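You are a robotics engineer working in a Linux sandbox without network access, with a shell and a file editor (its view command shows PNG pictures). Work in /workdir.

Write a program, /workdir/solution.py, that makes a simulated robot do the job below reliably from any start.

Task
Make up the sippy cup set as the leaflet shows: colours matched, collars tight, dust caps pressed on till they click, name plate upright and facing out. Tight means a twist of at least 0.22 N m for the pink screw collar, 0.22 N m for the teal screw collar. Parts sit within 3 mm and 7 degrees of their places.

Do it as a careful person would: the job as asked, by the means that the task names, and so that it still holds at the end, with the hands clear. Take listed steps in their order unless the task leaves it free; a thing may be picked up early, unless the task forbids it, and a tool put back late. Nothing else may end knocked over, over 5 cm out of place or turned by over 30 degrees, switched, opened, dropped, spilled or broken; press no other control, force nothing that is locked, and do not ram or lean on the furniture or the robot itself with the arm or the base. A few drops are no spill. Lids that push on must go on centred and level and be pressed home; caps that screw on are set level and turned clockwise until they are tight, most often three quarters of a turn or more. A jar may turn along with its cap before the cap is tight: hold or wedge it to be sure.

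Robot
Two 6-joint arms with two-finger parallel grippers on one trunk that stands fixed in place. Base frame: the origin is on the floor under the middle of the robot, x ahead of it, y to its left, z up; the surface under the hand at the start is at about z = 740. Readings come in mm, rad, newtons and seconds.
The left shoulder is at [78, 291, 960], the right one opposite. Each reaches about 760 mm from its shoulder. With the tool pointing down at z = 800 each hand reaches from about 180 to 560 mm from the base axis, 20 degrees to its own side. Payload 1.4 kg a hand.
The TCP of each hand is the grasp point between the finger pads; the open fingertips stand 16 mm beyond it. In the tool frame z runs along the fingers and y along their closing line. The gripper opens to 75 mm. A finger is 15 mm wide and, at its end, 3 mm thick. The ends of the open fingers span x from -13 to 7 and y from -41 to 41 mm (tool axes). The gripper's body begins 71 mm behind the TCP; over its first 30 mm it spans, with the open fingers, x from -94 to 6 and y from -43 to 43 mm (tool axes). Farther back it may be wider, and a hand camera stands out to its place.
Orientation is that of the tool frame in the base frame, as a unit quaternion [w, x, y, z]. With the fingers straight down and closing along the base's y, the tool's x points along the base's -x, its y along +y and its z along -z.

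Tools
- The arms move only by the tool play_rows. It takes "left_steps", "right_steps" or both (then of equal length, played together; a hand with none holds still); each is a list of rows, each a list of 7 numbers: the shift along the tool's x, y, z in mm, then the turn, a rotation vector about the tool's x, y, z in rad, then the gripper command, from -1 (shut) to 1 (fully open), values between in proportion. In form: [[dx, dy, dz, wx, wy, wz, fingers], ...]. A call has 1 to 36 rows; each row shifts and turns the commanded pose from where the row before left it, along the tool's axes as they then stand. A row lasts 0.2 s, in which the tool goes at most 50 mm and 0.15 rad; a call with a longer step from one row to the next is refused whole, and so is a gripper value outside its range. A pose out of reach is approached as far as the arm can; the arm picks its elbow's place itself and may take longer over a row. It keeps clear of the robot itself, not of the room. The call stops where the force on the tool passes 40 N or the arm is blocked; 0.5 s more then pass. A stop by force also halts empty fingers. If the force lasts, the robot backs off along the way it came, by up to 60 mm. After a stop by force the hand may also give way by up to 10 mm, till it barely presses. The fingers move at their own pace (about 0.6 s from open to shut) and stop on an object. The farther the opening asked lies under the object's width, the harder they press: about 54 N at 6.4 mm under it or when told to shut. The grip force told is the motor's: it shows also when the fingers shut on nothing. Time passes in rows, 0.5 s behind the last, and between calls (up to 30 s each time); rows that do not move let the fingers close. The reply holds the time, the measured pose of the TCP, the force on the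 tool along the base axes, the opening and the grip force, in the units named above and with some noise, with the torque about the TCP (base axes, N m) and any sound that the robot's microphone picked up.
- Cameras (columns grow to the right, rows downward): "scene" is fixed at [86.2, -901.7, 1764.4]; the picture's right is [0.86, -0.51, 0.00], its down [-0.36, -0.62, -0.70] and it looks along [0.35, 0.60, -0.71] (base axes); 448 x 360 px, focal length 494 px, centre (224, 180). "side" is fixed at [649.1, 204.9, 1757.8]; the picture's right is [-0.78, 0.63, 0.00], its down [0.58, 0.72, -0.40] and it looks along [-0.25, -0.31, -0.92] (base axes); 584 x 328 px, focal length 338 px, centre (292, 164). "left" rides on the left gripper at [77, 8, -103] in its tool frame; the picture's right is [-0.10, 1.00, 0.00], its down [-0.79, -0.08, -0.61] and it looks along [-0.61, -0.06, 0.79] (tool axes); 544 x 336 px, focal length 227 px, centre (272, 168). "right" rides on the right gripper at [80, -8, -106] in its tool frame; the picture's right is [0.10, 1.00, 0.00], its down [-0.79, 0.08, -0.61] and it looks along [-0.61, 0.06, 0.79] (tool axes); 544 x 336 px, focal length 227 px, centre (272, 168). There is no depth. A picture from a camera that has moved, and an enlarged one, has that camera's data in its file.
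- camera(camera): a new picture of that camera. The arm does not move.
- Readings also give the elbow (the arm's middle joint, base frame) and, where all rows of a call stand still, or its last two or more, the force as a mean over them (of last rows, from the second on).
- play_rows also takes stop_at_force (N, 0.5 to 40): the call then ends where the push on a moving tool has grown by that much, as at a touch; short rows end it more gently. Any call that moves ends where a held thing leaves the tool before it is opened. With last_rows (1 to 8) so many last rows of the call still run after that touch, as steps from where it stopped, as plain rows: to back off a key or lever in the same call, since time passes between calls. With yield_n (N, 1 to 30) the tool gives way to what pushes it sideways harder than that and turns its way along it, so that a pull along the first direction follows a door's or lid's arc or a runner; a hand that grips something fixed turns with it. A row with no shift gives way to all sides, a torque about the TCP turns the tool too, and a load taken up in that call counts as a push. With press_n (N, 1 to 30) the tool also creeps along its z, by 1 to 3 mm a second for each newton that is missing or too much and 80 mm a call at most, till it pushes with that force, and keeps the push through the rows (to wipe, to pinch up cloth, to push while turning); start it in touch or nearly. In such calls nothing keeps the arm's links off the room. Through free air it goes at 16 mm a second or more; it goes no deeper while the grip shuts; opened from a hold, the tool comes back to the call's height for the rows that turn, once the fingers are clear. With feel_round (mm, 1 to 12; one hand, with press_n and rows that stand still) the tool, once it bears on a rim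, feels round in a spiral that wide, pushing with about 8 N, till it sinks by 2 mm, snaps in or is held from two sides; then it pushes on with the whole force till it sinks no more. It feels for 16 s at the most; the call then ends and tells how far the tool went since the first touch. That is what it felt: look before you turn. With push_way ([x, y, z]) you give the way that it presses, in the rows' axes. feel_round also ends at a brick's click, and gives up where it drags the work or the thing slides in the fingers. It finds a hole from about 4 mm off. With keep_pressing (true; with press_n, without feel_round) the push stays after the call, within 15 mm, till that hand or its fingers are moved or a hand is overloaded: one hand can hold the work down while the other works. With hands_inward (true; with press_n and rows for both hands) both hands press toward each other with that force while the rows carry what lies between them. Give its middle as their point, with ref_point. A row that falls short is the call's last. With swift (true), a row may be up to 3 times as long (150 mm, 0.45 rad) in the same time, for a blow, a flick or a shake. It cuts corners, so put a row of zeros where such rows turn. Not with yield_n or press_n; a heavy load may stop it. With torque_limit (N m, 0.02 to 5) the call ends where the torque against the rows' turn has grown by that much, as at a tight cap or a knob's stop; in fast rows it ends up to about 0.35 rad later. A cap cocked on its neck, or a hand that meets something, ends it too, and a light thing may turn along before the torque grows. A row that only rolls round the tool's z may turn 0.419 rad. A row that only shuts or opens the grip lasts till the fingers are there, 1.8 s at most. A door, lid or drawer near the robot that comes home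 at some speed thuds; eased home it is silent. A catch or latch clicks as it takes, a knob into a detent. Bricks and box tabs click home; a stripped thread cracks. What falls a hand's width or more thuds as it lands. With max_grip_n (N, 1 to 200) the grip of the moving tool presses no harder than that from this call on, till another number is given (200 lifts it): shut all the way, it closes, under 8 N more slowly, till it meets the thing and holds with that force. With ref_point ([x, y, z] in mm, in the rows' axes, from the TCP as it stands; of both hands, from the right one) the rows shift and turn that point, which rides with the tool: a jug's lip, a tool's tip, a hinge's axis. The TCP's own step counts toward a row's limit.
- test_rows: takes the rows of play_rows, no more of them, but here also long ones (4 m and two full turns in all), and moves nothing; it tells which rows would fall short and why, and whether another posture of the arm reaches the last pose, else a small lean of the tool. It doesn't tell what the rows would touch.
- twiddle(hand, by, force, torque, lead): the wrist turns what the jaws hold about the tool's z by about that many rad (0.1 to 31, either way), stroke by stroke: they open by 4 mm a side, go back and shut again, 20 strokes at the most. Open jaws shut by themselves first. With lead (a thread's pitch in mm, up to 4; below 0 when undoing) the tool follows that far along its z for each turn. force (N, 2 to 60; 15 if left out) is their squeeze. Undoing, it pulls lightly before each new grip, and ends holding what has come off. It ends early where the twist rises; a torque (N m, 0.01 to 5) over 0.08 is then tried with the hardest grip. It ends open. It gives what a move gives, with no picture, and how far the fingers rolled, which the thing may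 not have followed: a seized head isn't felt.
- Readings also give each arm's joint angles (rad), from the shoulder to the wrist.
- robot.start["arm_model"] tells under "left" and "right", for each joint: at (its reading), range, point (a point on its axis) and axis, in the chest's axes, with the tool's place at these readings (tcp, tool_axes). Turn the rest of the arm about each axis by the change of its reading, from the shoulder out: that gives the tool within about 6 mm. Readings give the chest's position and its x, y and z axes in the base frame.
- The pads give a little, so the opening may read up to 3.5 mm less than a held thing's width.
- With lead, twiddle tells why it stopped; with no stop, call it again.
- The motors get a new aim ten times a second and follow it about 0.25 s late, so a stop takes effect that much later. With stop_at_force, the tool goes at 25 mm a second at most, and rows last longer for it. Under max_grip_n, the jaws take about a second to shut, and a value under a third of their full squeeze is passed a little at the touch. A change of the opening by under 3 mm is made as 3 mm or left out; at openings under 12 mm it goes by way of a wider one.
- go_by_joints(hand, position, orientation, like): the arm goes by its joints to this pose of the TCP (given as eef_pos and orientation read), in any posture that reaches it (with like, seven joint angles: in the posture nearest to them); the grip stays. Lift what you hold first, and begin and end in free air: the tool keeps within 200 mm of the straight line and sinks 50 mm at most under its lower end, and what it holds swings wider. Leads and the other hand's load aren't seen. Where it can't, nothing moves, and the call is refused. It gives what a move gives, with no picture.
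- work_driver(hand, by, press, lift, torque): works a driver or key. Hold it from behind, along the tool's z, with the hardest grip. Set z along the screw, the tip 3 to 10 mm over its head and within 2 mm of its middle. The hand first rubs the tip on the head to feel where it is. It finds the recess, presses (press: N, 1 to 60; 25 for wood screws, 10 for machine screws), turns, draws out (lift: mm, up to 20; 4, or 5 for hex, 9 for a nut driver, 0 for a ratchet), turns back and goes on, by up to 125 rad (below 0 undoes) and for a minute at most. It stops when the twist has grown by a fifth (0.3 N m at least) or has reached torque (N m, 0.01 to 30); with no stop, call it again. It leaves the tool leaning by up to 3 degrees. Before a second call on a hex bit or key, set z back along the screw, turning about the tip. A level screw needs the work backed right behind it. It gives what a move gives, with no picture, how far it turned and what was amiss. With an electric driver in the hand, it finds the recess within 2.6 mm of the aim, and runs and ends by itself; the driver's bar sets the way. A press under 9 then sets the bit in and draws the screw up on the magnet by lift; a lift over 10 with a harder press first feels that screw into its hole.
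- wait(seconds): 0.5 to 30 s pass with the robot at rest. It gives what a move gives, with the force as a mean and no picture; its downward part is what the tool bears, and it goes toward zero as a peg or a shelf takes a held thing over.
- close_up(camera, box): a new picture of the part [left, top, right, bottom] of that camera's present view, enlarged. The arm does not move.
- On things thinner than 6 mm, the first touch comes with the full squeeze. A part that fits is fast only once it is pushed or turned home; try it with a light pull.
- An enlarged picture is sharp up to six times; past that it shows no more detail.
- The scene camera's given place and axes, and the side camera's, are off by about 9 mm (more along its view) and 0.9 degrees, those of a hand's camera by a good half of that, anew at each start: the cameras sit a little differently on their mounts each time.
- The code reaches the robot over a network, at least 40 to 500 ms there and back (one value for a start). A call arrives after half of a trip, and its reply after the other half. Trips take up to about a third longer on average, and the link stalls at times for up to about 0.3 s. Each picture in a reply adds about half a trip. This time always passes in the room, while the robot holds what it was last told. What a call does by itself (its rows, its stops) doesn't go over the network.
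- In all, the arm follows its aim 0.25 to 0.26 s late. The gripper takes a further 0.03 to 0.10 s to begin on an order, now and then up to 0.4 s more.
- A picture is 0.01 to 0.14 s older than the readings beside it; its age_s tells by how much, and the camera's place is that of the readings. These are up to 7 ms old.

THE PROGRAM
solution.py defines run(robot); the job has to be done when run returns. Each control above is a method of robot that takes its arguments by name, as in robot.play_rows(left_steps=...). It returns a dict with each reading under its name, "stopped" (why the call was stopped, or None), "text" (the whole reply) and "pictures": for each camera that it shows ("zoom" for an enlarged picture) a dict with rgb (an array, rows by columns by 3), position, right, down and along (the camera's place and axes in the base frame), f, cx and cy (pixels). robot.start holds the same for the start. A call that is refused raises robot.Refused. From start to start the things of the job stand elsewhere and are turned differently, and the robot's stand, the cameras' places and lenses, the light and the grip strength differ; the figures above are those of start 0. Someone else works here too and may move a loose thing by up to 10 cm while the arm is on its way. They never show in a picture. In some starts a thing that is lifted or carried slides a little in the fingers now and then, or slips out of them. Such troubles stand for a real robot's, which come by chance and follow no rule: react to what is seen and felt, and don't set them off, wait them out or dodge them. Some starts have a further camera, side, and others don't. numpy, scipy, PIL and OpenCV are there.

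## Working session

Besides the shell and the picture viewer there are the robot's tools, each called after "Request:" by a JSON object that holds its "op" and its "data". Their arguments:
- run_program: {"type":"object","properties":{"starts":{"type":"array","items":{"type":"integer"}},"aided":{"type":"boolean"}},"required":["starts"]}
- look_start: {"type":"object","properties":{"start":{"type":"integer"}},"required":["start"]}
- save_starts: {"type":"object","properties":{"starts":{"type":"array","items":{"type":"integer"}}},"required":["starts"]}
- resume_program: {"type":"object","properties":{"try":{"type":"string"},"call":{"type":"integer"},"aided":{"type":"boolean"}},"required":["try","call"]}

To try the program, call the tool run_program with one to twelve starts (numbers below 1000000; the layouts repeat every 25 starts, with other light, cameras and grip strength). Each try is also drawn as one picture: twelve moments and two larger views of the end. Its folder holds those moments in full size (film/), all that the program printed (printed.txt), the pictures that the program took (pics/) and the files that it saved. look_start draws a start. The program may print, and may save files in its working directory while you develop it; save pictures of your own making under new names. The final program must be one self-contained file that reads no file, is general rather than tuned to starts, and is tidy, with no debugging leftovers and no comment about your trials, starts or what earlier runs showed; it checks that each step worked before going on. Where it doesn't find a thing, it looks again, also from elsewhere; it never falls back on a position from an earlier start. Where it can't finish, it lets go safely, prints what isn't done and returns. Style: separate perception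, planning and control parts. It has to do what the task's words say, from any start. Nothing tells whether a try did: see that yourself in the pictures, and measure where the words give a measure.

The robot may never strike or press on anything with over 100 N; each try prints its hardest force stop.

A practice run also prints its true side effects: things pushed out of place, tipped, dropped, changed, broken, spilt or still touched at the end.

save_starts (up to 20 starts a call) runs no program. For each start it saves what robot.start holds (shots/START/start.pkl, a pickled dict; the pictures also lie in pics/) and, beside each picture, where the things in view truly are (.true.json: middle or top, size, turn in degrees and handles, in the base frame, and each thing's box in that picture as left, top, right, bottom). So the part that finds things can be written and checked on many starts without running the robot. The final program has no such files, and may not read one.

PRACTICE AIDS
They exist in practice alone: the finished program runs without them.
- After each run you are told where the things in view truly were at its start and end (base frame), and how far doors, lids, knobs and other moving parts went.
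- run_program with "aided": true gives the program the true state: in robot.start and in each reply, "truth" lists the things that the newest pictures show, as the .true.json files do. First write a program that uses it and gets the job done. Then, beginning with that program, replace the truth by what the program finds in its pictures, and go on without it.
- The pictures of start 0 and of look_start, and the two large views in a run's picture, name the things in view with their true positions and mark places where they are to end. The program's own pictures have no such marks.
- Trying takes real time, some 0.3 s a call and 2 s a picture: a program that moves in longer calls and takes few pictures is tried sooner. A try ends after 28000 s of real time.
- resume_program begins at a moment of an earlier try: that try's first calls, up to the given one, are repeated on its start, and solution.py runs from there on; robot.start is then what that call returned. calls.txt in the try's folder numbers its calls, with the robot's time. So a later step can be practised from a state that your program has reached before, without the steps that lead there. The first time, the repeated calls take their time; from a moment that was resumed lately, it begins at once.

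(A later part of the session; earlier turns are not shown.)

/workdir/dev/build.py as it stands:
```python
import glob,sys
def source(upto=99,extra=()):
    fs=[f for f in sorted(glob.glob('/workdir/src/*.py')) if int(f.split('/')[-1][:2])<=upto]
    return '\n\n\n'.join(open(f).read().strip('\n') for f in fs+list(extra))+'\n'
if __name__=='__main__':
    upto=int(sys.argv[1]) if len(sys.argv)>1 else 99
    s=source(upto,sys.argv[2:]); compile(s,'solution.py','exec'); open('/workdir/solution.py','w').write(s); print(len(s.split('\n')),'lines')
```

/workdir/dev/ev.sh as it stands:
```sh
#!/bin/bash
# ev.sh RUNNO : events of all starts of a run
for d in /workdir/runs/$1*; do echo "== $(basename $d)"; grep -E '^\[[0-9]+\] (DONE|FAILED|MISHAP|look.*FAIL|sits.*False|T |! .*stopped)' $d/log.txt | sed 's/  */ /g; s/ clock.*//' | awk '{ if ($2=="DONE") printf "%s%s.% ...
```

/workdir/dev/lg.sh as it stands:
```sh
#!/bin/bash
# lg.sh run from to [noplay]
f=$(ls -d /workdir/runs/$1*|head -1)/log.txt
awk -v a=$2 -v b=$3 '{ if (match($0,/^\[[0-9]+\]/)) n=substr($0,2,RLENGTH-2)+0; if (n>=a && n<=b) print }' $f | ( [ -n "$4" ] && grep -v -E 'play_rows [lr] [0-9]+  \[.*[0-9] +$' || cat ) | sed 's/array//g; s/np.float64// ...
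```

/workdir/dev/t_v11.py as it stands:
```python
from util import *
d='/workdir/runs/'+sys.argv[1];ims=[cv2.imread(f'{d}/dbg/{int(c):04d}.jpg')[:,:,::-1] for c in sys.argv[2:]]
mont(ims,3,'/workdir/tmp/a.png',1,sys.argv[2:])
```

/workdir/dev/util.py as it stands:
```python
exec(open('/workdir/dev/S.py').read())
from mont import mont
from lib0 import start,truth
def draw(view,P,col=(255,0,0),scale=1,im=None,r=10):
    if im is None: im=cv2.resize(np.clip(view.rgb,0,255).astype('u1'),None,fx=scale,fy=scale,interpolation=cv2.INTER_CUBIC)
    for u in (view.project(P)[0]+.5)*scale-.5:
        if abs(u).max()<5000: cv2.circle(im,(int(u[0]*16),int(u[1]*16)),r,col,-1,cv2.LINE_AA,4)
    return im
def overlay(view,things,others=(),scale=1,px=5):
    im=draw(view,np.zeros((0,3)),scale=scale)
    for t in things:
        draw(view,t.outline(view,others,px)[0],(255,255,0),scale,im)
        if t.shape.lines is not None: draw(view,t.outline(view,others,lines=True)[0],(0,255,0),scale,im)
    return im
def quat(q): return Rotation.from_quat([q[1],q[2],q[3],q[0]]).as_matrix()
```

```bash
cd /workdir; cp -r src tmp/src_v12; python3 dev/build.py 99 dev/x_dbg.py; grep -h "Taking stock" runs/02[5-9]*/printed.txt runs/03*/printed.txt | sed 's/teal\|pink//; s/left\|right//' | sort | uniq -c | sort -rn; grep -l slipped runs/0[23]*/printed.txt
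```

```text
2755 lines
     29 Taking stock: something has been moved.
     28 Taking stock: the  arm falls short.
     10 Taking stock: the  spout is not where it should be.
     10 Taking stock: the  cap did not click.
      9 Taking stock: the  cap lies differently.
      8 Taking stock: no hand can bring the  ring to its place.
      7 Taking stock: the  ring lies differently.
      7 Taking stock: the  ring is not where it should be.
      6 Taking stock: the fingers missed the plate.
      6 Taking stock: the  cup lies differently.
      6 Taking stock: the  cap is not where it should be.
      6 Taking stock: the  arm stopped short.
      5 Taking stock: the  ring will not go home.
      5 Taking stock: the  ring is not to be seen.
      5 Taking stock: the  cup is not where it should be.
      5 Taking stock: no hand can bring the  cup to its place.
      4 Taking stock: no hand can bring the plate to its place.
      3 Taking stock: the plate will not go home.
      3 Taking stock: the  collar is not where it should be.
      3 Taking stock: the  cap is not to be seen.
      2 Taking stock: the  ring cannot be set down as it is held.
      1 Taking stock: the stand is not where it should be.
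      1 Taking stock: the plate is not where it should be.
      1 Taking stock: the plate has swung round in the fingers.
      1 Taking stock: the  ring slipped out of the fingers.
      1 Taking stock: the  ring has swung round in the fingers.
      1 Taking stock: the  cap cannot be set down as it is held.
runs/027_start164/printed.txt
```

Request:
{"op": "run_program", "data": {"starts": [214,224,225,226,227,228,229,230,231,232,234,239]}}

```text
start 214: the program ran to its end; ended at 2138 s after 1292 calls; force stops 0; side effects: none; picture: runs/039_start214/film.png
truly, at the start (base frame, mm): bamboo gift stand middle [535.0, -265.0, 762.0], turned -90.0 degrees; pink sippy cup middle [520.0, -67.0, 804.0], turned -78.0 degrees; pink handle ring middle [495.0, 308.0, 770.0], turned -56.0 degrees; drinking spout middle [623.0, 293.0, 758.0], turned -121.0 degrees; teal sippy cup middle [661.0, 21.0, 785.0], turned -95.0 degrees; teal handle ring middle [423.0, 89.0, 779.0], turned -90.0 degrees; drinking spout middle [350.0, 200.0, 758.0], turned -175.0 degrees; name plate middle [415.0, -335.0, 772.0], turned -90.0 degrees; pink screw collar middle [423.0, -30.0, 759.0], turned 90.0 degrees; pink dust cap middle [587.0, 112.0, 766.0], turned -159.0 degrees; teal screw collar middle [423.0, -120.0, 759.0], turned 90.0 degrees; teal dust cap middle [391.0, -251.0, 766.0], turned 1.0 degrees; wooden block middle [423.0, 237.0, 776.0], turned -90.0 degrees; wooden block middle [423.0, 89.0, 776.0], turned -90.0 degrees; black kit board middle [485.0, -65.0, 751.0], turned -90.0 degrees
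truly, at the end (base frame, mm): bamboo gift stand middle [544.0, -263.0, 762.0], turned -90.0 degrees; pink sippy cup middle [552.0, -195.0, 816.0], turned 92.0 degrees; pink handle ring middle [553.0, -196.0, 829.0], turned -88.0 degrees; drinking spout middle [552.0, -195.0, 883.0], turned -24.0 degrees; teal sippy cup middle [551.0, -330.0, 816.0], turned -171.0 degrees; teal handle ring middle [550.0, -330.0, 829.0], turned -89.0 degrees; drinking spout middle [551.0, -330.0, 883.0], turned 179.0 degrees; name plate middle [504.0, -263.0, 784.0], turned -91.0 degrees; pink screw collar middle [552.0, -195.0, 871.0], turned 55.0 degrees; pink dust cap middle [552.0, -195.0, 894.0], turned -142.0 degrees; teal screw collar middle [551.0, -330.0, 871.0], turned -113.0 degrees; teal dust cap middle [551.0, -330.0, 894.0], turned -22.0 degrees; wooden block middle [424.0, 237.0, 776.0], turned -90.0 degrees; wooden block middle [424.0, 89.0, 776.0], turned -90.0 degrees
Taking stock: the pink ring is not where it should be.
The sippy cup set is made up.

start 224: the program ran to its end; ended at 1975 s after 1266 calls; force stops 0; side effects: none; picture: runs/039_start224/film.png
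truly, at the start (base frame, mm): bamboo gift stand middle [536.0, -215.0, 762.0], turned -90.0 degrees; pink sippy cup middle [517.0, -27.0, 804.0], turned 135.0 degrees; pink handle ring middle [422.0, 361.0, 770.0], turned -147.0 degrees; drinking spout middle [531.0, 336.0, 767.0], turned 50.0 degrees; teal sippy cup middle [509.0, 73.0, 804.0], turned -158.0 degrees; teal handle ring middle [423.0, 139.0, 779.0], turned -90.0 degrees; drinking spout middle [628.0, 292.0, 758.0], turned 33.0 degrees; name plate middle [415.0, -285.0, 772.0], turned -90.0 degrees; pink screw collar middle [420.0, 30.0, 759.0], turned 13.0 degrees; pink dust cap middle [543.0, 160.0, 766.0], turned 90.0 degrees; teal screw collar middle [416.0, -62.0, 759.0], turned -92.0 degrees; teal dust cap middle [390.0, -184.0, 766.0], turned 161.0 degrees; wooden block middle [423.0, 139.0, 776.0], turned -90.0 degrees; wooden block middle [423.0, 287.0, 776.0], turned -90.0 degrees; black kit board middle [485.0, -15.0, 751.0], turned -90.0 degrees
truly, at the end (base frame, mm): bamboo gift stand middle [544.0, -211.0, 762.0], turned -90.0 degrees; pink sippy cup middle [553.0, -143.0, 816.0], turned 150.0 degrees; pink handle ring middle [553.0, -142.0, 829.0], turned 90.0 degrees; drinking spout middle [552.0, -143.0, 883.0], turned 47.0 degrees; teal sippy cup middle [551.0, -279.0, 816.0], turned -136.0 degrees; teal handle ring middle [551.0, -280.0, 829.0], turned -89.0 degrees; drinking spout middle [551.0, -280.0, 883.0], turned -28.0 degrees; name plate middle [504.0, -212.0, 784.0], turned -90.0 degrees; pink screw collar middle [553.0, -143.0, 871.0], turned -175.0 degrees; pink dust cap middle [553.0, -143.0, 894.0], turned 102.0 degrees; teal screw collar middle [551.0, -279.0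, 871.0], turned 58.0 degrees; teal dust cap middle [551.0, -279.0, 894.0], turned 138.0 degrees; wooden block middle [424.0, 288.0, 776.0], turned -90.0 degrees; wooden block middle [424.0, 140.0, 776.0], turned -90.0 degrees
The sippy cup set is made up.

start 225: the program ran to its end; ended at 1524 s after 1142 calls; force stops 0; side effects: none; picture: runs/039_start225/film.png
truly, at the start (base frame, mm): bamboo gift stand middle [486.0, -315.0, 762.0], turned -90.0 degrees; pink sippy cup middle [460.0, -123.0, 804.0], turned -122.0 degrees; pink handle ring middle [311.0, 227.0, 770.0], turned 11.0 degrees; drinking spout middle [428.0, 285.0, 758.0], turned 126.0 degrees; teal sippy cup middle [493.0, -25.0, 804.0], turned -90.0 degrees; teal handle ring middle [373.0, 39.0, 779.0], turned -90.0 degrees; drinking spout middle [562.0, 231.0, 762.0], turned -21.0 degrees; name plate middle [365.0, -385.0, 772.0], turned -90.0 degrees; pink screw collar middle [373.0, -80.0, 759.0], turned 90.0 degrees; pink dust cap middle [558.0, 89.0, 763.0], turned 143.0 degrees; teal screw collar middle [351.0, -151.0, 759.0], turned 4.0 degrees; teal dust cap middle [377.0, -276.0, 766.0], turned 78.0 degrees; wooden block middle [373.0, 187.0, 776.0], turned -90.0 degrees; wooden block middle [373.0, 39.0, 776.0], turned -90.0 degrees; black kit board middle [435.0, -115.0, 751.0], turned -90.0 degrees
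truly, at the end (base frame, mm): bamboo gift stand middle [490.0, -315.0, 762.0], turned -90.0 degrees; pink sippy cup middle [498.0, -247.0, 816.0], turned -177.0 degrees; pink handle ring middle [498.0, -247.0, 829.0], turned -91.0 degrees; teal sippy cup middle [496.0, -383.0, 816.0], turned -97.0 degrees; teal handle ring middle [496.0, -384.0, 829.0], turned -89.0 degrees; drinking spout middle [498.0, -247.0, 883.0], turned -150.0 degrees; name plate middle [450.0, -314.0, 784.0], turned -90.0 degrees; pink screw collar middle [498.0, -247.0, 871.0], turned -155.0 degrees; pink dust cap middle [498.0, -247.0, 894.0], turned -180.0 degrees; teal screw collar middle [496.0, -383.0, 871.0], turned 137.0 degrees; teal dust cap middle [496.0, -383.0, 894.0], turned 50.0 degrees; wooden block middle [374.0, 187.0, 776.0], turned -90.0 degrees; black kit board middle [436.0, -115.0, 751.0], turned -90.0 degrees
Taking stock: the teal cap is not where it should be.
The sippy cup set is made up.

start 226: the program ran to its end; ended at 1952 s after 1218 calls; force stops 0; side effects: none; picture: runs/039_start226/film.png
truly, at the start (base frame, mm): bamboo gift stand middle [536.0, -265.0, 762.0], turned -90.0 degrees; pink sippy cup middle [543.0, -65.0, 804.0], turned -90.0 degrees; pink handle ring middle [407.0, 269.0, 761.0], turned 15.0 degrees; drinking spout middle [606.0, 311.0, 763.0], turned 58.0 degrees; teal sippy cup middle [543.0, 25.0, 804.0], turned -90.0 degrees; teal handle ring middle [423.0, 89.0, 779.0], turned -90.0 degrees; drinking spout middle [637.0, 176.0, 758.0], turned 133.0 degrees; name plate middle [415.0, -335.0, 772.0], turned -90.0 degrees; pink screw collar middle [445.0, -40.0, 759.0], turned -60.0 degrees;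 pink dust cap middle [543.0, 110.0, 766.0], turned 90.0 degrees; teal screw collar middle [389.0, -139.0, 759.0], turned 31.0 degrees; teal dust cap middle [350.0, -303.0, 761.0], turned 154.0 degrees; wooden block middle [423.0, 89.0, 776.0], turned -90.0 degrees; wooden block middle [423.0, 237.0, 776.0], turned -90.0 degrees; black kit board middle [485.0, -65.0, 751.0], turned -90.0 degrees
truly, at the end (base frame, mm): bamboo gift stand middle [545.0, -264.0, 762.0], turned -90.0 degrees; pink sippy cup middle [554.0, -195.0, 816.0], turned -78.0 degrees; pink handle ring middle [554.0, -195.0, 829.0], turned 88.0 degrees; drinking spout middle [553.0, -195.0, 883.0], turned -26.0 degrees; teal sippy cup middle [552.0, -331.0, 816.0], turned -88.0 degrees; teal handle ring middle [552.0, -331.0, 829.0], turned -88.0 degrees; drinking spout middle [553.0, -331.0, 883.0], turned 73.0 degrees; name plate middle [505.0, -264.0, 784.0], turned -90.0 degrees; pink screw collar middle [554.0, -195.0, 871.0], turned 58.0 degrees; pink dust cap middle [554.0, -195.0, 894.0], turned 99.0 degrees; teal screw collar middle [552.0, -331.0, 871.0], turned 176.0 degrees; teal dust cap middle [552.0, -331.0, 894.0], turned -128.0 degrees; wooden block middle [424.0, 237.0, 776.0], turned -90.0 degrees; wooden block middle [425.0, 89.0, 776.0], turned -90.0 degrees
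Taking stock: the pink cup has swung round in the fingers.
The sippy cup set is made up.

start 227: the program ran to its end; ended at 1519 s after 1197 calls; force stops 0; side effects: none; picture: runs/039_start227/film.png
truly, at the start (base frame, mm): bamboo gift stand middle [536.0, -215.0, 762.0], turned -90.0 degrees; pink sippy cup middle [543.0, -15.0, 804.0], turned -90.0 degrees; pink handle ring middle [373.0, 370.0, 766.0], turned -4.0 degrees; drinking spout middle [640.0, 331.0, 758.0], turned 115.0 degrees; teal sippy cup middle [543.0, 75.0, 804.0], turned -90.0 degrees; teal handle ring middle [423.0, 139.0, 779.0], turned -90.0 degrees; drinking spout middle [548.0, 321.0, 767.0], turned -5.0 degrees; name plate middle [415.0, -285.0, 772.0], turned -90.0 degrees; pink screw collar middle [467.0, 19.0, 759.0], turned -91.0 degrees; pink dust cap middle [559.0, 158.0, 766.0], turned 144.0 degrees; teal screw collar middle [407.0, -97.0, 759.0], turned -9.0 degrees; teal dust cap middle [395.0, -193.0, 766.0], turned 160.0 degrees; wooden block middle [423.0, 139.0, 776.0], turned -90.0 degrees; wooden block middle [423.0, 287.0, 776.0], turned -90.0 degrees; black kit board middle [485.0, -15.0, 751.0], turned -90.0 degrees
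truly, at the end (base frame, mm): bamboo gift stand middle [543.0, -213.0, 762.0], turned -90.0 degrees; pink sippy cup middle [550.0, -145.0, 816.0], turned -107.0 degrees; pink handle ring middle [551.0, -145.0, 829.0], turned -91.0 degrees; drinking spout middle [550.0, -145.0, 883.0], turned -11.0 degrees; teal sippy cup middle [550.0, -281.0, 816.0], turned -85.0 degrees; teal handle ring middle [549.0, -282.0, 829.0], turned -91.0 degrees; drinking spout middle [551.0, -281.0, 883.0], turned -107.0 degrees; name plate middle [501.0, -213.0, 784.0], turned -90.0 degrees; pink screw collar middle [550.0, -145.0, 871.0], turned 47.0 degrees; pink dust cap middle [550.0, -145.0, 894.0], turned 50.0 degrees; teal screw collar middle [550.0, -281.0, 871.0], turned 156.0 degrees; teal dust cap middle [550.0, -281.0, 894.0], turned 132.0 degrees; wooden block middle [424.0, 287.0, 776.0], turned -90.0 degrees; wooden block middle [424.0, 139.0, 776.0], turned -90.0 degrees
The sippy cup set is made up.

start 228: the program ran to its end; ended at 1698 s after 1182 calls; force stops 0; side effects: none; picture: runs/039_start228/film.png
truly, at the start (base frame, mm): bamboo gift stand middle [536.0, -165.0, 762.0], turned -90.0 degrees; pink sippy cup middle [589.0, 43.0, 804.0], turned -112.0 degrees; pink handle ring middle [569.0, 439.0, 766.0], turned 179.0 degrees; drinking spout middle [608.0, 262.0, 763.0], turned -92.0 degrees; teal sippy cup middle [543.0, 125.0, 804.0], turned -90.0 degrees; teal handle ring middle [423.0, 189.0, 779.0], turned -90.0 degrees; drinking spout middle [508.0, 336.0, 767.0], turned 53.0 degrees; name plate middle [415.0, -235.0, 772.0], turned -90.0 degrees; pink screw collar middle [448.0, 68.0, 759.0], turned 60.0 degrees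; pink dust cap middle [501.0, 211.0, 766.0], turned 44.0 degrees; teal screw collar middle [423.0, -20.0, 759.0], turned 90.0 degrees; teal dust cap middle [389.0, -117.0, 766.0], turned -149.0 degrees; wooden block middle [423.0, 189.0, 776.0], turned -90.0 degrees; wooden block middle [423.0, 337.0, 776.0], turned -90.0 degrees; black kit board middle [485.0, 35.0, 751.0], turned -90.0 degrees
truly, at the end (base frame, mm): bamboo gift stand middle [544.0, -161.0, 762.0], turned -90.0 degrees; pink sippy cup middle [553.0, -93.0, 816.0], turned -75.0 degrees; pink handle ring middle [553.0, -93.0, 829.0], turned 91.0 degrees; drinking spout middle [552.0, -93.0, 883.0], turned -106.0 degrees; teal sippy cup middle [551.0, -230.0, 816.0], turned -44.0 degrees; teal handle ring middle [551.0, -231.0, 829.0], turned -89.0 degrees; drinking spout middle [552.0, -230.0, 883.0], turned 72.0 degrees; name plate middle [505.0, -162.0, 784.0], turned -90.0 degrees; pink screw collar middle [553.0, -93.0, 871.0], turned -160.0 degrees; pink dust cap middle [553.0, -93.0, 894.0], turned 69.0 degrees; teal screw collar middle [551.0, -230.0, 871.0], turned -93.0 degrees; teal dust cap middle [551.0, -230.0, 894.0], turned -177.0 degrees; wooden block middle [424.0, 338.0, 776.0], turned -90.0 degrees; wooden block middle [424.0, 190.0, 776.0], turned -90.0 degrees
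Taking stock: the teal spout is not where it should be.
The sippy cup set is made up.

start 229: the program ran to its end; ended at 1440 s after 1138 calls; force stops 0; side effects: none; picture: runs/039_start229/film.png
truly, at the start (base frame, mm): bamboo gift stand middle [542.0, -325.0, 762.0], turned -90.0 degrees; pink sippy cup middle [551.0, -125.0, 804.0], turned -90.0 degrees; pink handle ring middle [589.0, 188.0, 770.0], turned 162.0 degrees; drinking spout middle [405.0, 292.0, 758.0], turned 152.0 degrees; teal sippy cup middle [551.0, -35.0, 804.0], turned -90.0 degrees; teal handle ring middle [432.0, 30.0, 779.0], turned -90.0 degrees; drinking spout middle [594.0, 286.0, 758.0], turned -84.0 degrees; name plate middle [421.0, -394.0, 772.0], turned -90.0 degrees; pink screw collar middle [411.0, -98.0, 759.0], turned -161.0 degrees; pink dust cap middle [505.0, 64.0, 766.0], turned -180.0 degrees; teal screw collar middle [395.0, -199.0, 759.0], turned 90.0 degrees; teal dust cap middle [349.0, -413.0, 757.0], turned 39.0 degrees; wooden block middle [433.0, 178.0, 776.0], turned -90.0 degrees; wooden block middle [432.0, 30.0, 776.0], turned -90.0 degrees; black kit board middle [493.0, -125.0, 751.0], turned -90.0 degrees
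truly, at the end (base frame, mm): bamboo gift stand middle [548.0, -324.0, 762.0], turned -91.0 degrees; pink sippy cup middle [556.0, -257.0, 816.0], turned 100.0 degrees; pink handle ring middle [556.0, -257.0, 829.0], turned -88.0 degrees; drinking spout middle [555.0, -392.0, 883.0], turned 60.0 degrees; teal sippy cup middle [555.0, -392.0, 816.0], turned -99.0 degrees; teal handle ring middle [555.0, -392.0, 829.0], turned -92.0 degrees; drinking spout middle [557.0, -257.0, 883.0], turned -37.0 degrees; name plate middle [507.0, -324.0, 784.0], turned -91.0 degrees; pink screw collar middle [556.0, -257.0, 871.0], turned -172.0 degrees; pink dust cap middle [556.0, -257.0, 894.0], turned 175.0 degrees; teal screw collar middle [555.0, -392.0, 871.0], turned -120.0 degrees; teal dust cap middle [555.0, -392.0, 894.0], turned 41.0 degrees; wooden block middle [434.0, 178.0, 776.0], turned -90.0 degrees
The sippy cup set is made up.

start 230: the program ran to its end; ended at 2366 s after 1420 calls; force stops 0; side effects: none; picture: runs/039_start230/film.png
truly, at the start (base frame, mm): bamboo gift stand middle [536.0, -165.0, 762.0], turned -90.0 degrees; pink sippy cup middle [560.0, 19.0, 804.0], turned 5.0 degrees; pink handle ring middle [472.0, 458.0, 755.0], turned -61.0 degrees; drinking spout middle [636.0, 287.0, 758.0], turned -160.0 degrees; teal sippy cup middle [513.0, 92.0, 804.0], turned -89.0 degrees; teal handle ring middle [423.0, 189.0, 779.0], turned -90.0 degrees; drinking spout middle [552.0, 277.0, 767.0], turned -112.0 degrees; name plate middle [415.0, -235.0, 772.0], turned -90.0 degrees; pink screw collar middle [387.0, 70.0, 759.0], turned 167.0 degrees; pink dust cap middle [543.0, 210.0, 766.0], turned 90.0 degrees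; teal screw collar middle [406.0, -40.0, 759.0], turned -179.0 degrees; teal dust cap middle [387.0, -129.0, 766.0], turned 49.0 degrees; wooden block middle [423.0, 189.0, 776.0], turned -90.0 degrees; wooden block middle [423.0, 337.0, 776.0], turned -90.0 degrees; black kit board middle [485.0, 35.0, 751.0], turned -90.0 degrees
truly, at the end (base frame, mm): bamboo gift stand middle [545.0, -160.0, 762.0], turned -91.0 degrees; pink sippy cup middle [554.0, -91.0, 816.0], turned 9.0 degrees; pink handle ring middle [554.0, -91.0, 829.0], turned -93.0 degrees; drinking spout middle [553.0, -91.0, 883.0], turned -164.0 degrees; teal sippy cup middle [552.0, -228.0, 816.0], turned -49.0 degrees; teal handle ring middle [552.0, -228.0, 829.0], turned -90.0 degrees; drinking spout middle [552.0, -228.0, 883.0], turned -180.0 degrees; name plate middle [506.0, -160.0, 784.0], turned -91.0 degrees; pink screw collar middle [554.0, -91.0, 871.0], turned -52.0 degrees; pink dust cap middle [554.0, -91.0, 894.0], turned 123.0 degrees; teal screw collar middle [552.0, -228.0, 871.0], turned -55.0 degrees; teal dust cap middle [552.0, -228.0, 894.0], turned 9.0 degrees; wooden block middle [424.0, 338.0, 776.0], turned -90.0 degrees; wooden block middle [425.0, 190.0, 776.0], turned -90.0 degrees
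The sippy cup set is made up.

start 231: the program ran to its end; ended at 1585 s after 1177 calls; force stops 0; side effects: none; picture: runs/039_start231/film.png
truly, at the start (base frame, mm): bamboo gift stand middle [536.0, -215.0, 762.0], turned -90.0 degrees; pink sippy cup middle [569.0, -13.0, 804.0], turned 73.0 degrees; pink handle ring middle [362.0, 336.0, 766.0], turned 78.0 degrees; drinking spout middle [535.0, 241.0, 767.0], turned -1.0 degrees; teal sippy cup middle [543.0, 75.0, 804.0], turned -90.0 degrees; teal handle ring middle [423.0, 139.0, 779.0], turned -90.0 degrees; drinking spout middle [643.0, 331.0, 758.0], turned 61.0 degrees; name plate middle [415.0, -285.0, 772.0], turned -90.0 degrees; pink screw collar middle [423.0, 20.0, 759.0], turned 90.0 degrees; pink dust cap middle [604.0, 166.0, 764.0], turned 5.0 degrees; teal screw collar middle [423.0, -70.0, 759.0], turned 90.0 degrees; teal dust cap middle [354.0, -295.0, 762.0], turned -85.0 degrees; wooden block middle [423.0, 139.0, 776.0], turned -90.0 degrees; wooden block middle [423.0, 287.0, 776.0], turned -90.0 degrees; black kit board middle [485.0, -15.0, 751.0], turned -90.0 degrees
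truly, at the end (base frame, mm): bamboo gift stand middle [542.0, -212.0, 762.0], turned -90.0 degrees; pink sippy cup middle [550.0, -143.0, 816.0], turned 55.0 degrees; pink handle ring middle [550.0, -143.0, 829.0], turned 88.0 degrees; drinking spout middle [550.0, -280.0, 883.0], turned -67.0 degrees; teal sippy cup middle [549.0, -280.0, 816.0], turned -84.0 degrees; teal handle ring middle [549.0, -281.0, 829.0], turned -90.0 degrees; drinking spout middle [550.0, -143.0, 883.0], turned -31.0 degrees; name plate middle [500.0, -213.0, 784.0], turned -90.0 degrees; pink screw collar middle [550.0, -143.0, 871.0], turned -154.0 degrees; pink dust cap middle [550.0, -143.0, 894.0], turned -8.0 degrees; teal screw collar middle [549.0, -280.0, 871.0], turned -159.0 degrees; teal dust cap middle [549.0, -280.0, 894.0], turned -104.0 degrees; wooden block middle [424.0, 287.0, 776.0], turned -90.0 degrees; wooden block middle [424.0, 139.0, 776.0], turned -90.0 degrees
Taking stock: something has been moved.
The sippy cup set is made up.

start 232: the program ran to its end; ended at 1534 s after 1155 calls; force stops 0; side effects: none; picture: runs/039_start232/film.png
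truly, at the start (base frame, mm): bamboo gift stand middle [486.0, -315.0, 762.0], turned -90.0 degrees; pink sippy cup middle [464.0, -109.0, 804.0], turned 42.0 degrees; pink handle ring middle [405.0, 290.0, 766.0], turned 174.0 degrees; drinking spout middle [565.0, 206.0, 759.0], turned -2.0 degrees; teal sippy cup middle [493.0, -25.0, 804.0], turned -90.0 degrees; teal handle ring middle [373.0, 39.0, 779.0], turned -90.0 degrees; drinking spout middle [569.0, 270.0, 758.0], turned -86.0 degrees; name plate middle [365.0, -385.0, 772.0], turned -90.0 degrees; pink screw collar middle [373.0, -80.0, 759.0], turned 90.0 degrees; pink dust cap middle [451.0, 87.0, 766.0], turned -163.0 degrees; teal screw collar middle [373.0, -170.0, 759.0], turned 90.0 degrees; teal dust cap middle [303.0, -352.0, 762.0], turned -31.0 degrees; wooden block middle [373.0, 187.0, 776.0], turned -90.0 degrees; wooden block middle [373.0, 39.0, 776.0], turned -90.0 degrees; black kit board middle [435.0, -115.0, 751.0], turned -90.0 degrees
truly, at the end (base frame, mm): bamboo gift stand middle [491.0, -315.0, 762.0], turned -90.0 degrees; pink sippy cup middle [499.0, -248.0, 816.0], turned 31.0 degrees; pink handle ring middle [499.0, -247.0, 829.0], turned 88.0 degrees; drinking spout middle [498.0, -382.0, 883.0], turned -86.0 degrees; teal sippy cup middle [498.0, -383.0, 816.0], turned -84.0 degrees; teal handle ring middle [497.0, -383.0, 829.0], turned -91.0 degrees; drinking spout middle [500.0, -248.0, 883.0], turned 155.0 degrees; name plate middle [450.0, -316.0, 784.0], turned -90.0 degrees; pink screw collar middle [499.0, -248.0, 871.0], turned -118.0 degrees; pink dust cap middle [499.0, -248.0, 894.0], turned -159.0 degrees; teal screw collar middle [498.0, -383.0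, 871.0], turned -120.0 degrees; teal dust cap middle [498.0, -383.0, 894.0], turned -47.0 degrees; wooden block middle [374.0, 187.0, 776.0], turned -90.0 degrees; black kit board middle [436.0, -115.0, 751.0], turned -90.0 degrees
The sippy cup set is made up.

start 234: the program ran to its end; ended at 1897 s after 1269 calls; force stops 0; side effects: none; picture: runs/039_start234/film.png
truly, at the start (base frame, mm): bamboo gift stand middle [536.0, -265.0, 762.0], turned -90.0 degrees; pink sippy cup middle [594.0, -64.0, 804.0], turned 134.0 degrees; pink handle ring middle [479.0, 339.0, 770.0], turned -113.0 degrees; drinking spout middle [346.0, 218.0, 758.0], turned 12.0 degrees; teal sippy cup middle [676.0, 33.0, 769.0], turned 99.0 degrees; teal handle ring middle [423.0, 89.0, 779.0], turned -90.0 degrees; drinking spout middle [577.0, 192.0, 767.0], turned 170.0 degrees; name plate middle [415.0, -335.0, 772.0], turned -90.0 degrees; pink screw collar middle [423.0, -30.0, 759.0], turned 90.0 degrees; pink dust cap middle [515.0, 109.0, 766.0], turned 32.0 degrees; teal screw collar middle [423.0, -120.0, 759.0], turned 90.0 degrees; teal dust cap middle [356.0, -326.0, 762.0], turned 58.0 degrees; wooden block middle [423.0, 89.0, 776.0], turned -90.0 degrees; wooden block middle [423.0, 237.0, 776.0], turned -90.0 degrees; black kit board middle [485.0, -65.0, 751.0], turned -90.0 degrees
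truly, at the end (base frame, mm): bamboo gift stand middle [543.0, -264.0, 762.0], turned -90.0 degrees; pink sippy cup middle [550.0, -196.0, 816.0], turned 117.0 degrees; pink handle ring middle [551.0, -196.0, 829.0], turned 90.0 degrees; drinking spout middle [551.0, -331.0, 883.0], turned -53.0 degrees; teal sippy cup middle [551.0, -331.0, 816.0], turned 150.0 degrees; teal handle ring middle [551.0, -331.0, 829.0], turned -90.0 degrees; drinking spout middle [550.0, -196.0, 883.0], turned 101.0 degrees; name plate middle [502.0, -264.0, 784.0], turned -90.0 degrees; pink screw collar middle [550.0, -196.0, 871.0], turned -127.0 degrees; pink dust cap middle [550.0, -196.0, 894.0], turned 49.0 degrees; teal screw collar middle [551.0, -331.0, 871.0], turned -166.0 degrees; teal dust cap middle [551.0, -331.0, 894.0], turned 39.0 degrees; wooden block middle [424.0, 237.0, 776.0], turned -90.0 degrees; wooden block middle [424.0, 89.0, 776.0], turned -90.0 degrees
Taking stock: the teal cup is not where it should be.
Taking stock: the teal cup is not where it should be.
Taking stock: the teal cup is not where it should be.
Taking stock: the pink collar is not where it should be.
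The sippy cup set is made up.

start 239: the program ran to its end; ended at 1794 s after 1138 calls; force stops 0; side effects: none; picture: runs/039_start239/film.png
truly, at the start (base frame, mm): bamboo gift stand middle [535.0, -265.0, 762.0], turned -90.0 degrees; pink sippy cup middle [520.0, -67.0, 804.0], turned -78.0 degrees; pink handle ring middle [495.0, 308.0, 770.0], turned -56.0 degrees; drinking spout middle [623.0, 293.0, 758.0], turned -121.0 degrees; teal sippy cup middle [661.0, 21.0, 785.0], turned -95.0 degrees; teal handle ring middle [423.0, 89.0, 779.0], turned -90.0 degrees; drinking spout middle [350.0, 200.0, 758.0], turned -175.0 degrees; name plate middle [415.0, -335.0, 772.0], turned -90.0 degrees; pink screw collar middle [423.0, -30.0, 759.0], turned 90.0 degrees; pink dust cap middle [587.0, 112.0, 766.0], turned -159.0 degrees; teal screw collar middle [423.0, -120.0, 759.0], turned 90.0 degrees; teal dust cap middle [391.0, -251.0, 766.0], turned 1.0 degrees; wooden block middle [423.0, 89.0, 776.0], turned -90.0 degrees; wooden block middle [423.0, 237.0, 776.0], turned -90.0 degrees; black kit board middle [485.0, -65.0, 751.0], turned -90.0 degrees
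truly, at the end (base frame, mm): bamboo gift stand middle [544.0, -263.0, 762.0], turned -90.0 degrees; pink sippy cup middle [552.0, -194.0, 816.0], turned -140.0 degrees; pink handle ring middle [552.0, -195.0, 829.0], turned -91.0 degrees; drinking spout middle [552.0, -194.0, 883.0], turned 123.0 degrees; teal sippy cup middle [552.0, -330.0, 816.0], turned -175.0 degrees; teal handle ring middle [551.0, -331.0, 829.0], turned -91.0 degrees; drinking spout middle [551.0, -330.0, 883.0], turned 178.0 degrees; name plate middle [502.0, -263.0, 784.0], turned -90.0 degrees; pink screw collar middle [552.0, -194.0, 871.0], turned -172.0 degrees; pink dust cap middle [552.0, -194.0, 894.0], turned -128.0 degrees; teal screw collar middle [552.0, -330.0, 871.0], turned -90.0 degrees; teal dust cap middle [552.0, -330.0, 894.0], turned -35.0 degrees; wooden block middle [424.0, 237.0, 776.0], turned -90.0 degrees; wooden block middle [424.0, 89.0, 776.0], turned -90.0 degrees
The sippy cup set is made up.
```

```bash
cd /workdir; W=130 dev/ev.sh 039 | cut -c1-400 | grep -v "^ *\[[0-9]*\] T " | head -120; grep -c "not made out" runs/039*/log.txt | tr '\n' ' '
```

```text
== 039_start214
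[165]cup.t [213]cup.p [264]ring.t 
   [268] look l FAIL dtool [ 1.2 -0.1 0.4] | pink ring 0.09 [0. 0. 0. 0. 0. 0.] [511.9 313.5 790.4]
   [268] MISHAP the pink ring is not where it should be
   [268] FAILED ring pink
[421]ring.p [470]spou.t [562]spou.p [772]scre.t 
   [829] sits pink collar False [ 0.6 2. 3.4 -1. 0.4 0.2]
[1063]scre.p [1081]squa.t [1098]squa.p [1147]plat. [1216]cap_.t [1284]cap_.p [1288]squa.t [1291]squa.p 
== 039_start224
[69]cup.t [117]cup.p 
   [124] MISHAP(no) board slid right [ 1.3 -0.6 0.2 0.2 -0.1 -0.2]
[153]ring.t [257]ring.p [382]spou.t [450]spou.p [696]scre.t [973]scre.p [994]squa.t [1032]squa.p [1081]plat. [1154]cap_.t [1241]cap_.p [1245]squa.t [1265]squa.p 
== 039_start225
[82]cup.t [121]cup.p [171]ring.t [210]ring.p [282]spou.t [372]spou.p [556]scre.t [795]scre.p [814]squa.t [879]squa.p [926]plat. 
   [930] look r FAIL dtool [-0.4 -0.9 -0.2] | teal cap 0.06 [0. 0. 0. 0. 0. 0.] [ 381.7 -281.1 749. ]
   [930] MISHAP the teal cap is not where it should be
   [930] FAILED cap_on teal
   [1013] sits pink cap False [ 0.6 1.6 4.6 -0.1 -0.1 0.5]
[1057]cap_.p [1120]cap_.t [1124]squa.t [1141]squa.p 
== 039_start226
[59]cup.t 
   [94] MISHAP the pink cup has swung round in the fingers
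   [119] FAILED cup pink
[191]cup.p [240]ring.t [328]ring.p [406]spou.t [477]spou.p [682]scre.t [908]scre.p [929]squa.t [984]squa.p [1033]plat. [1096]cap_.t [1191]cap_.p [1214]squa.t [1217]squa.p 
== 039_start227
[73]cup.t [115]cup.p [171]ring.t [255]ring.p [339]spou.t [416]spou.p 
   [483] sits teal collar False [ 0.8 2. 3.7 -0.6 0.4 -0.1]
[671]scre.t [921]scre.p [942]squa.t [962]squa.p [1011]plat. [1090]cap_.t [1189]cap_.p [1193]squa.t [1196]squa.p 
== 039_start228
[93]cup.t [153]cup.p [203]ring.t [246]ring.p 
   [285] look r FAIL dtool [-2.1 -0.1 -0.5] | teal spout 0.05 [0. 0. 0. 0. 0. 0.] [486.1 10.2 749. ]
   [285] MISHAP the teal spout is not where it should be
   [285] FAILED spout teal
[376]spou.p [423]spou.t [666]scre.t [936]scre.p [954]squa.t [982]squa.p [1024]plat. [1089]cap_.t 
   [1109] MISHAP(no) board slid left [-1.5 -2.8 0.4 -0.1 0. -0.3]
[1174]cap_.p [1178]squa.t [1181]squa.p 
== 039_start229
[65]cup.t [120]cup.p [167]ring.t [265]ring.p [347]spou.t [436]spou.p [637]scre.t [886]scre.p [905]squa.t [923]squa.p [970]plat. [1049]cap_.t [1130]cap_.p [1134]squa.t [1137]squa.p 
== 039_start230
[83]cup.t [141]cup.p [203]ring.t [310]ring.p [410]spou.t [460]spou.p [716]scre.t [1028]scre.p [1071]squa.t [1117]squa.p [1173]plat. [1241]cap_.t [1320]cap_.p [1324]squa.t [1419]squa.p 
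== 039_start231
[71]cup.t [120]cup.p [174]ring.t [226]ring.p [311]spou.t [412]spou.p [627]scre.t [895]scre.p [916]squa.t [940]squa.p 
   [945] MISHAP(no) strayed teal cap
   [945] MISHAP something has been moved
   [945] FAILED plate
[1015]plat. [1083]cap_.t [1169]cap_.p [1173]squa.t [1176]squa.p 
== 039_start232
[75]cup.t [129]cup.p [177]ring.t [245]ring.p [329]spou.t [425]spou.p [603]scre.t [804]scre.p [829]squa.t [847]squa.p 
   [869] MISHAP(no) strayed teal cap
[895]plat. 
   [982] sits teal cap False [0.8 1.3 3.8 0.2 0. 0.2]
[1037]cap_.t [1112]cap_.p [1116]squa.t [1154]squa.p 
== 039_start234
   [35] look l FAIL dtool [ 0.1 -0.3 0.1] | teal cup 0.24 [ 0.4 0.3 0.3 -0.5 1.8 -0.9] [628.7 28. 771.1]
   [35] MISHAP the teal cup is not where it should be
   [36] FAILED cup teal
[93]cup.p 
   [102] look l FAIL dtool [ 0.4 1.2 -0.3] | teal cup 0.24 [ 0.2 0.1 0.5 -0.5 2.1 -1. ] [628.8 27.9 771. ]
   [102] MISHAP the teal cup is not where it should be
   [138] look l FAIL dtool [1. 0.8 0.7] | teal cup 0.23 [-0.4 1.6 1. -2.4 1.9 -5.1] [628. 29.5 771.8]
   [138] MISHAP the teal cup is not where it should be
   [139] FAILED cup teal
[254]cup.t [294]ring.t [379]ring.p [416]spou.t [498]spou.p [700]scre.t 
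   [703] look r FAIL dtool [-0.4 -0.4 0.1] | pink collar 0.05 [0. 0. 0. 0. 0. 0.] [432.2 -31.8 749. ]
   [703] MISHAP the pink collar is not where it should be
   [703] FAILED screw_on pink
[975]scre.p [1001]squa.t [1044]squa.p [1103]plat. [1166]cap_.t [1245]cap_.p [1265]squa.t [1268]squa.p 
== 039_start239
[151]cup.t [190]cup.p [235]ring.t [319]ring.p [357]spou.t [424]spou.p [628]scre.t [863]scre.p [887]squa.t [915]squa.p [962]plat. [1037]cap_.t [1113]cap_.p [1134]squa.t [1137]squa.p 
runs/039_start214/log.txt:0 runs/039_start224/log.txt:0 runs/039_start225/log.txt:0 runs/039_start226/log.txt:0 runs/039_start227/log.txt:0 runs/039_start228/log.txt:0 runs/039_start229/log.txt:0 runs/039_start230/log.txt:0 runs/039_start231/log.txt:0 runs/039_start232/log.txt:0 runs/039_start234/log.txt:0 runs/039_start239/log.txt:0 
```

```bash
cd /workdir; W=175 dev/lg.sh 039_start234 26 40 noplay;  W=175 dev/lg.sh 039_start234 94 104 noplay | grep -v travel; W=175 dev/lg.sh 039_start234 130 254 noplay | grep -v travel | head -50; dev/py t_v11.py 039_start234 30 35 97 102 138 170 2>&1 | tail -1; ls runs/039_start234/dbg | head -20 | tr '\n' ' '
```

```text
[26] find stand [550.5 -263.8 749.1] 0 was None
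[26] find block 1 [424.7 235.7 749 ] 0 was None
[26] find block 2 [428.3 87.1 749 ] 0 was None
[26] find teal cup [628.3 27.4 770.2] 90 was None
[26] find pink cup [603.6 -60.9 749 ] 0 was None
[26] find teal ring [428.4 87.1 797.9] 0 was None
[26] find pink ring [478.3 341.3 790 ] 5 was None
[26] find teal collar [434.3 -121.7 749 ] 0 was None
[26] find pink collar [432.1 -32 749 ] 0 was None
[26] find teal cap [376.9 -329.7 745.6] 14 was None
[26] find pink cap [520.6 109.8 749 ] 0 was None
[26] find teal spout [348 214 740.] 0 was None
[26] find pink spout [580.6 194.7 749 ] 0 was None
[26] find plate [432.1 -336.9 749 ] 1 was None
[26] > travel 'right' [247.8 -429.2 1000.2]
[27] > approach 'left' 'teal cup' 9 125 0 0 [628.3 27.4 770.2] 90
[27] > travel 'left' [590.9 47.2 843.6]
[30] look l dtool [1.6 -0.2 1 ] | teal cup 0.56 [0 0.2 0.6 0.2 -1.5 0.3] [628.3 27.7 770.7]
[35] look l FAIL dtool [0.1 -0.3 0.1] | teal cup 0.24 [0.4 0.3 0.3 -0.5 1.8 -0.9] [628.7 28 771.1]
[35] ! approach the teal cup is not where it should be
[35] MISHAP the teal cup is not where it should be
[35] > withdraw left
[36] > withdraw -
[36] FAILED cup teal clock 95.6
[36] STEP cup pink
[36] > survey 
[36] > travel 'left' [303.4 246.2 983.2]
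[38] > travel 'left' [299  423.1 983.8]
[40] > travel 'left' [308.1 68.9 980.8]
[94] > approach 'left' 'teal cup' 9 125 0 0 [629.2 27.4 769.7] 89
[98] look l dtool [-0.6 -0.4 -0.6] | teal cup 0.62 [-0.5 0.4 0.8 0.2 -0.5 -0.3] [628.7 27.8 770.5]
[102] look l FAIL dtool [0.4 1.2 -0.3] | teal cup 0.24 [0.2 0.1 0.5 -0.5 2.1 -1 ] [628.8 27.9 771 ]
[102] ! approach the teal cup is not where it should be
[102] MISHAP the teal cup is not where it should be
[102] > withdraw left
[104] > withdraw -
[104] > survey 
[130] > approach 'left' 'teal cup' 9 118 10 0 [628.8 27.4 769.9] 89
[133] look l dtool [-0.3 -0.6 -1.2] | teal cup 0.56 [-0.5 0.5 1 0.2 -0.3 -0.3] [628.3 27.9 770.9]
[138] look l FAIL dtool [1 0.8 0.7] | teal cup 0.23 [-0.4 1.6 1 -2.4 1.9 -5.1] [628 29.5 771.8]
[138] ! approach the teal cup is not where it should be
[138] MISHAP the teal cup is not where it should be
[138] > withdraw left
[139] > withdraw -
[139] FAILED cup teal clock 301.8
[139] STEP cup teal
[139] > survey 
[164] find teal cup [629.2 27.5 769.6] 89 was [628 29.5 771.8]
[165] > approach 'left' 'teal cup' 9 125 0 0 [629.2 27.5 769.6] 89
[168] look l dtool [0 0.5 -0.1] | teal cup 0.64 [-0.7 0.2 1.1 1.1 -0.3 -0.1] [628.5 27.7 770.6]
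[173] look l dtool [-0.4 -1.2 -0.8] | teal cup 0.31 [-0.1 0 -0.1 -0.4 -0.1 -0.2] [628.5 27.7 770.5]
[178] l 3 {'max_grip_n': 25} [641.9 25.4 780.7] F [-0.1 -0.2 0.4] M [0.07 0.1 0.0] gap 57.8 21.7 
[182] look l dtool [0.2 0.4 0.4] | held 0.49 [0.7 -0.5 1.6 -1 -0.2 -0.4]
[182] > set_down 'board' [494.1 67.2 777.9]
[184] > line_up 25 1.5
[186] look l dtool [-1.6 -5.3 1 ] | held 0.57 [0 -0 -0.1 0 0.1 0 ]
[189] look l dtool [-0.1 -0.2 0.2] | held 0.55 [-0 0 0 0 0 -0.]
[189] > lower 17  'miss' [-0.2 1.3 -8.4 0.3 0.1 0.1]
[193] > line_up 17 2.0
[195] look l dtool [0.4 -0.2 0.8] | held 0.55 [-0 -0 -0.1 -0.1 0.1 -0.1]
[195] > lower 0.5 7 'miss' [-1.7 -0.2 -18.1 0.3 0.3 -0.1]
[203] look l dtool [0.4 0.2 -0.2] | held 0.49 [0 0 0.1 0.1 -0.2 0.1]
[203] sits teal cup True [0.7 0.7 0 -0.2 0 0.1]
[203] > withdraw left
[207] look l dtool [0.1 -0.3 0.3] | teal cup 0.6 [2.9 2.7 1.8 0.4 -1.6 0.1] [497 69.8 779.7]
[208] > approach 'right' 'teal cup' 52 63 0 0 [497  69.8 779.7] 90
[211] look r dtool [4.6 -3.3 -1.9] | teal cup 0.76 [0.1 -2.2 -0.5 0.5 -2.3 -0.2] [497.2 67.7 779.2]
[214] look r dtool [1.8 -0.8 0.3] | teal cup 0.69 [0.4 0.3 -0.5 0.6 -1.8 -0.1] [497.5 67.9 778.7]
[216] r 3 {'max_grip_n': 25} [507.4 12 792 ] F [-0.8 -0.3 1.4] M [-0.02 0.03 0.02] gap 57.4 21.3 
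[220] look r dtool [-0.3 -0.2 -1.7] | held 0.65 [-0.5 -0.2 -0.2 0 0.5 -0.1]
[220] > set_down 'stand' [559.3 -331.5 761.1]
[222] > line_up 25 1.5
[224] look r dtool [1.1 0.8 1 ] | stand 0.64 [-0.5 -1 0 0 -0 -0.3] [549.9 -264.7 749.1] | held 0.56 [3.5 0.5 3.3 -0.8 -2.1 -0.1]
[228] look r dtool [-0 -1.7 -0.7] | stand 0.65 [0.2 0.2 0 0 -0 0.1] [550.2 -264.6 749.1] | held 0.54 [-0.1 -0 0.2 0.1 -0.3 -0 ]
[228] > lower 17  'miss' [-0.8 1.3 -6.6 -0.3 0.3 0.4]
[231] > line_up 17 0.8
[233] look r dtool [0.2 -0.2 0.9] | stand 0.62 [0.2 -0.3 0 0 -0 0.1] [550.4 -264.9 749.1] | held 0.54 [0.1 0.1 -0.2 -0 0.3 0 ]
[242] look r dtool [0.1 0.5 -0.4] | stand 0.64 [0.2 -0.1 0 0 -0 0.1] [550.6 -265 749.1] | held 0.56 [0 -0.1 -0 -0 -0 -0 ]
[242] > lower 0.5 7 'miss' [0.1 -0.4 -15.9 0.1 -0.1 0.1]
[249] look r dtool [0.6 1 0.2] | stand 0.68 [0.1 0.5 0 -0 -0 0 ] [550.7 -264.5 749.1] | held 0.51 [0.4 -0.2 -0.2 -0.1 0.1 -0.1]
[249] sits teal cup True [0.2 -0.2 0 -0 -0.2 0 ]
[249] > withdraw right
[254] look r dtool [-0.1 0.1 0 ] | teal cup 0.61 [-0.1 -0 -0 -0.6 0.4 0 ] [559.5 -332.4 761 ] | stand 0.7 [-0.1 0.5 -0 ]
[254] sits teal cup True [0 -0.6 -0 -0.6 0.4 0 ]
[254] DONE cup teal clock 513.3
[254] STEP ring teal
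[254] > approach 'right' 'teal ring' 130 28 0 0 [428.3 87  798.2] 1
TypeError: 'NoneType' object is not subscriptable
0030.jpg 0035.jpg 0064.jpg 0068.jpg 0073.jpg 0076.jpg 0081.jpg 0089.jpg 0093.jpg 0098.jpg 0102.jpg 0133.jpg 0138.jpg 0168.jpg 0173.jpg 0182.jpg 0186.jpg 0189.jpg 0195.jpg 0203.jpg 
```

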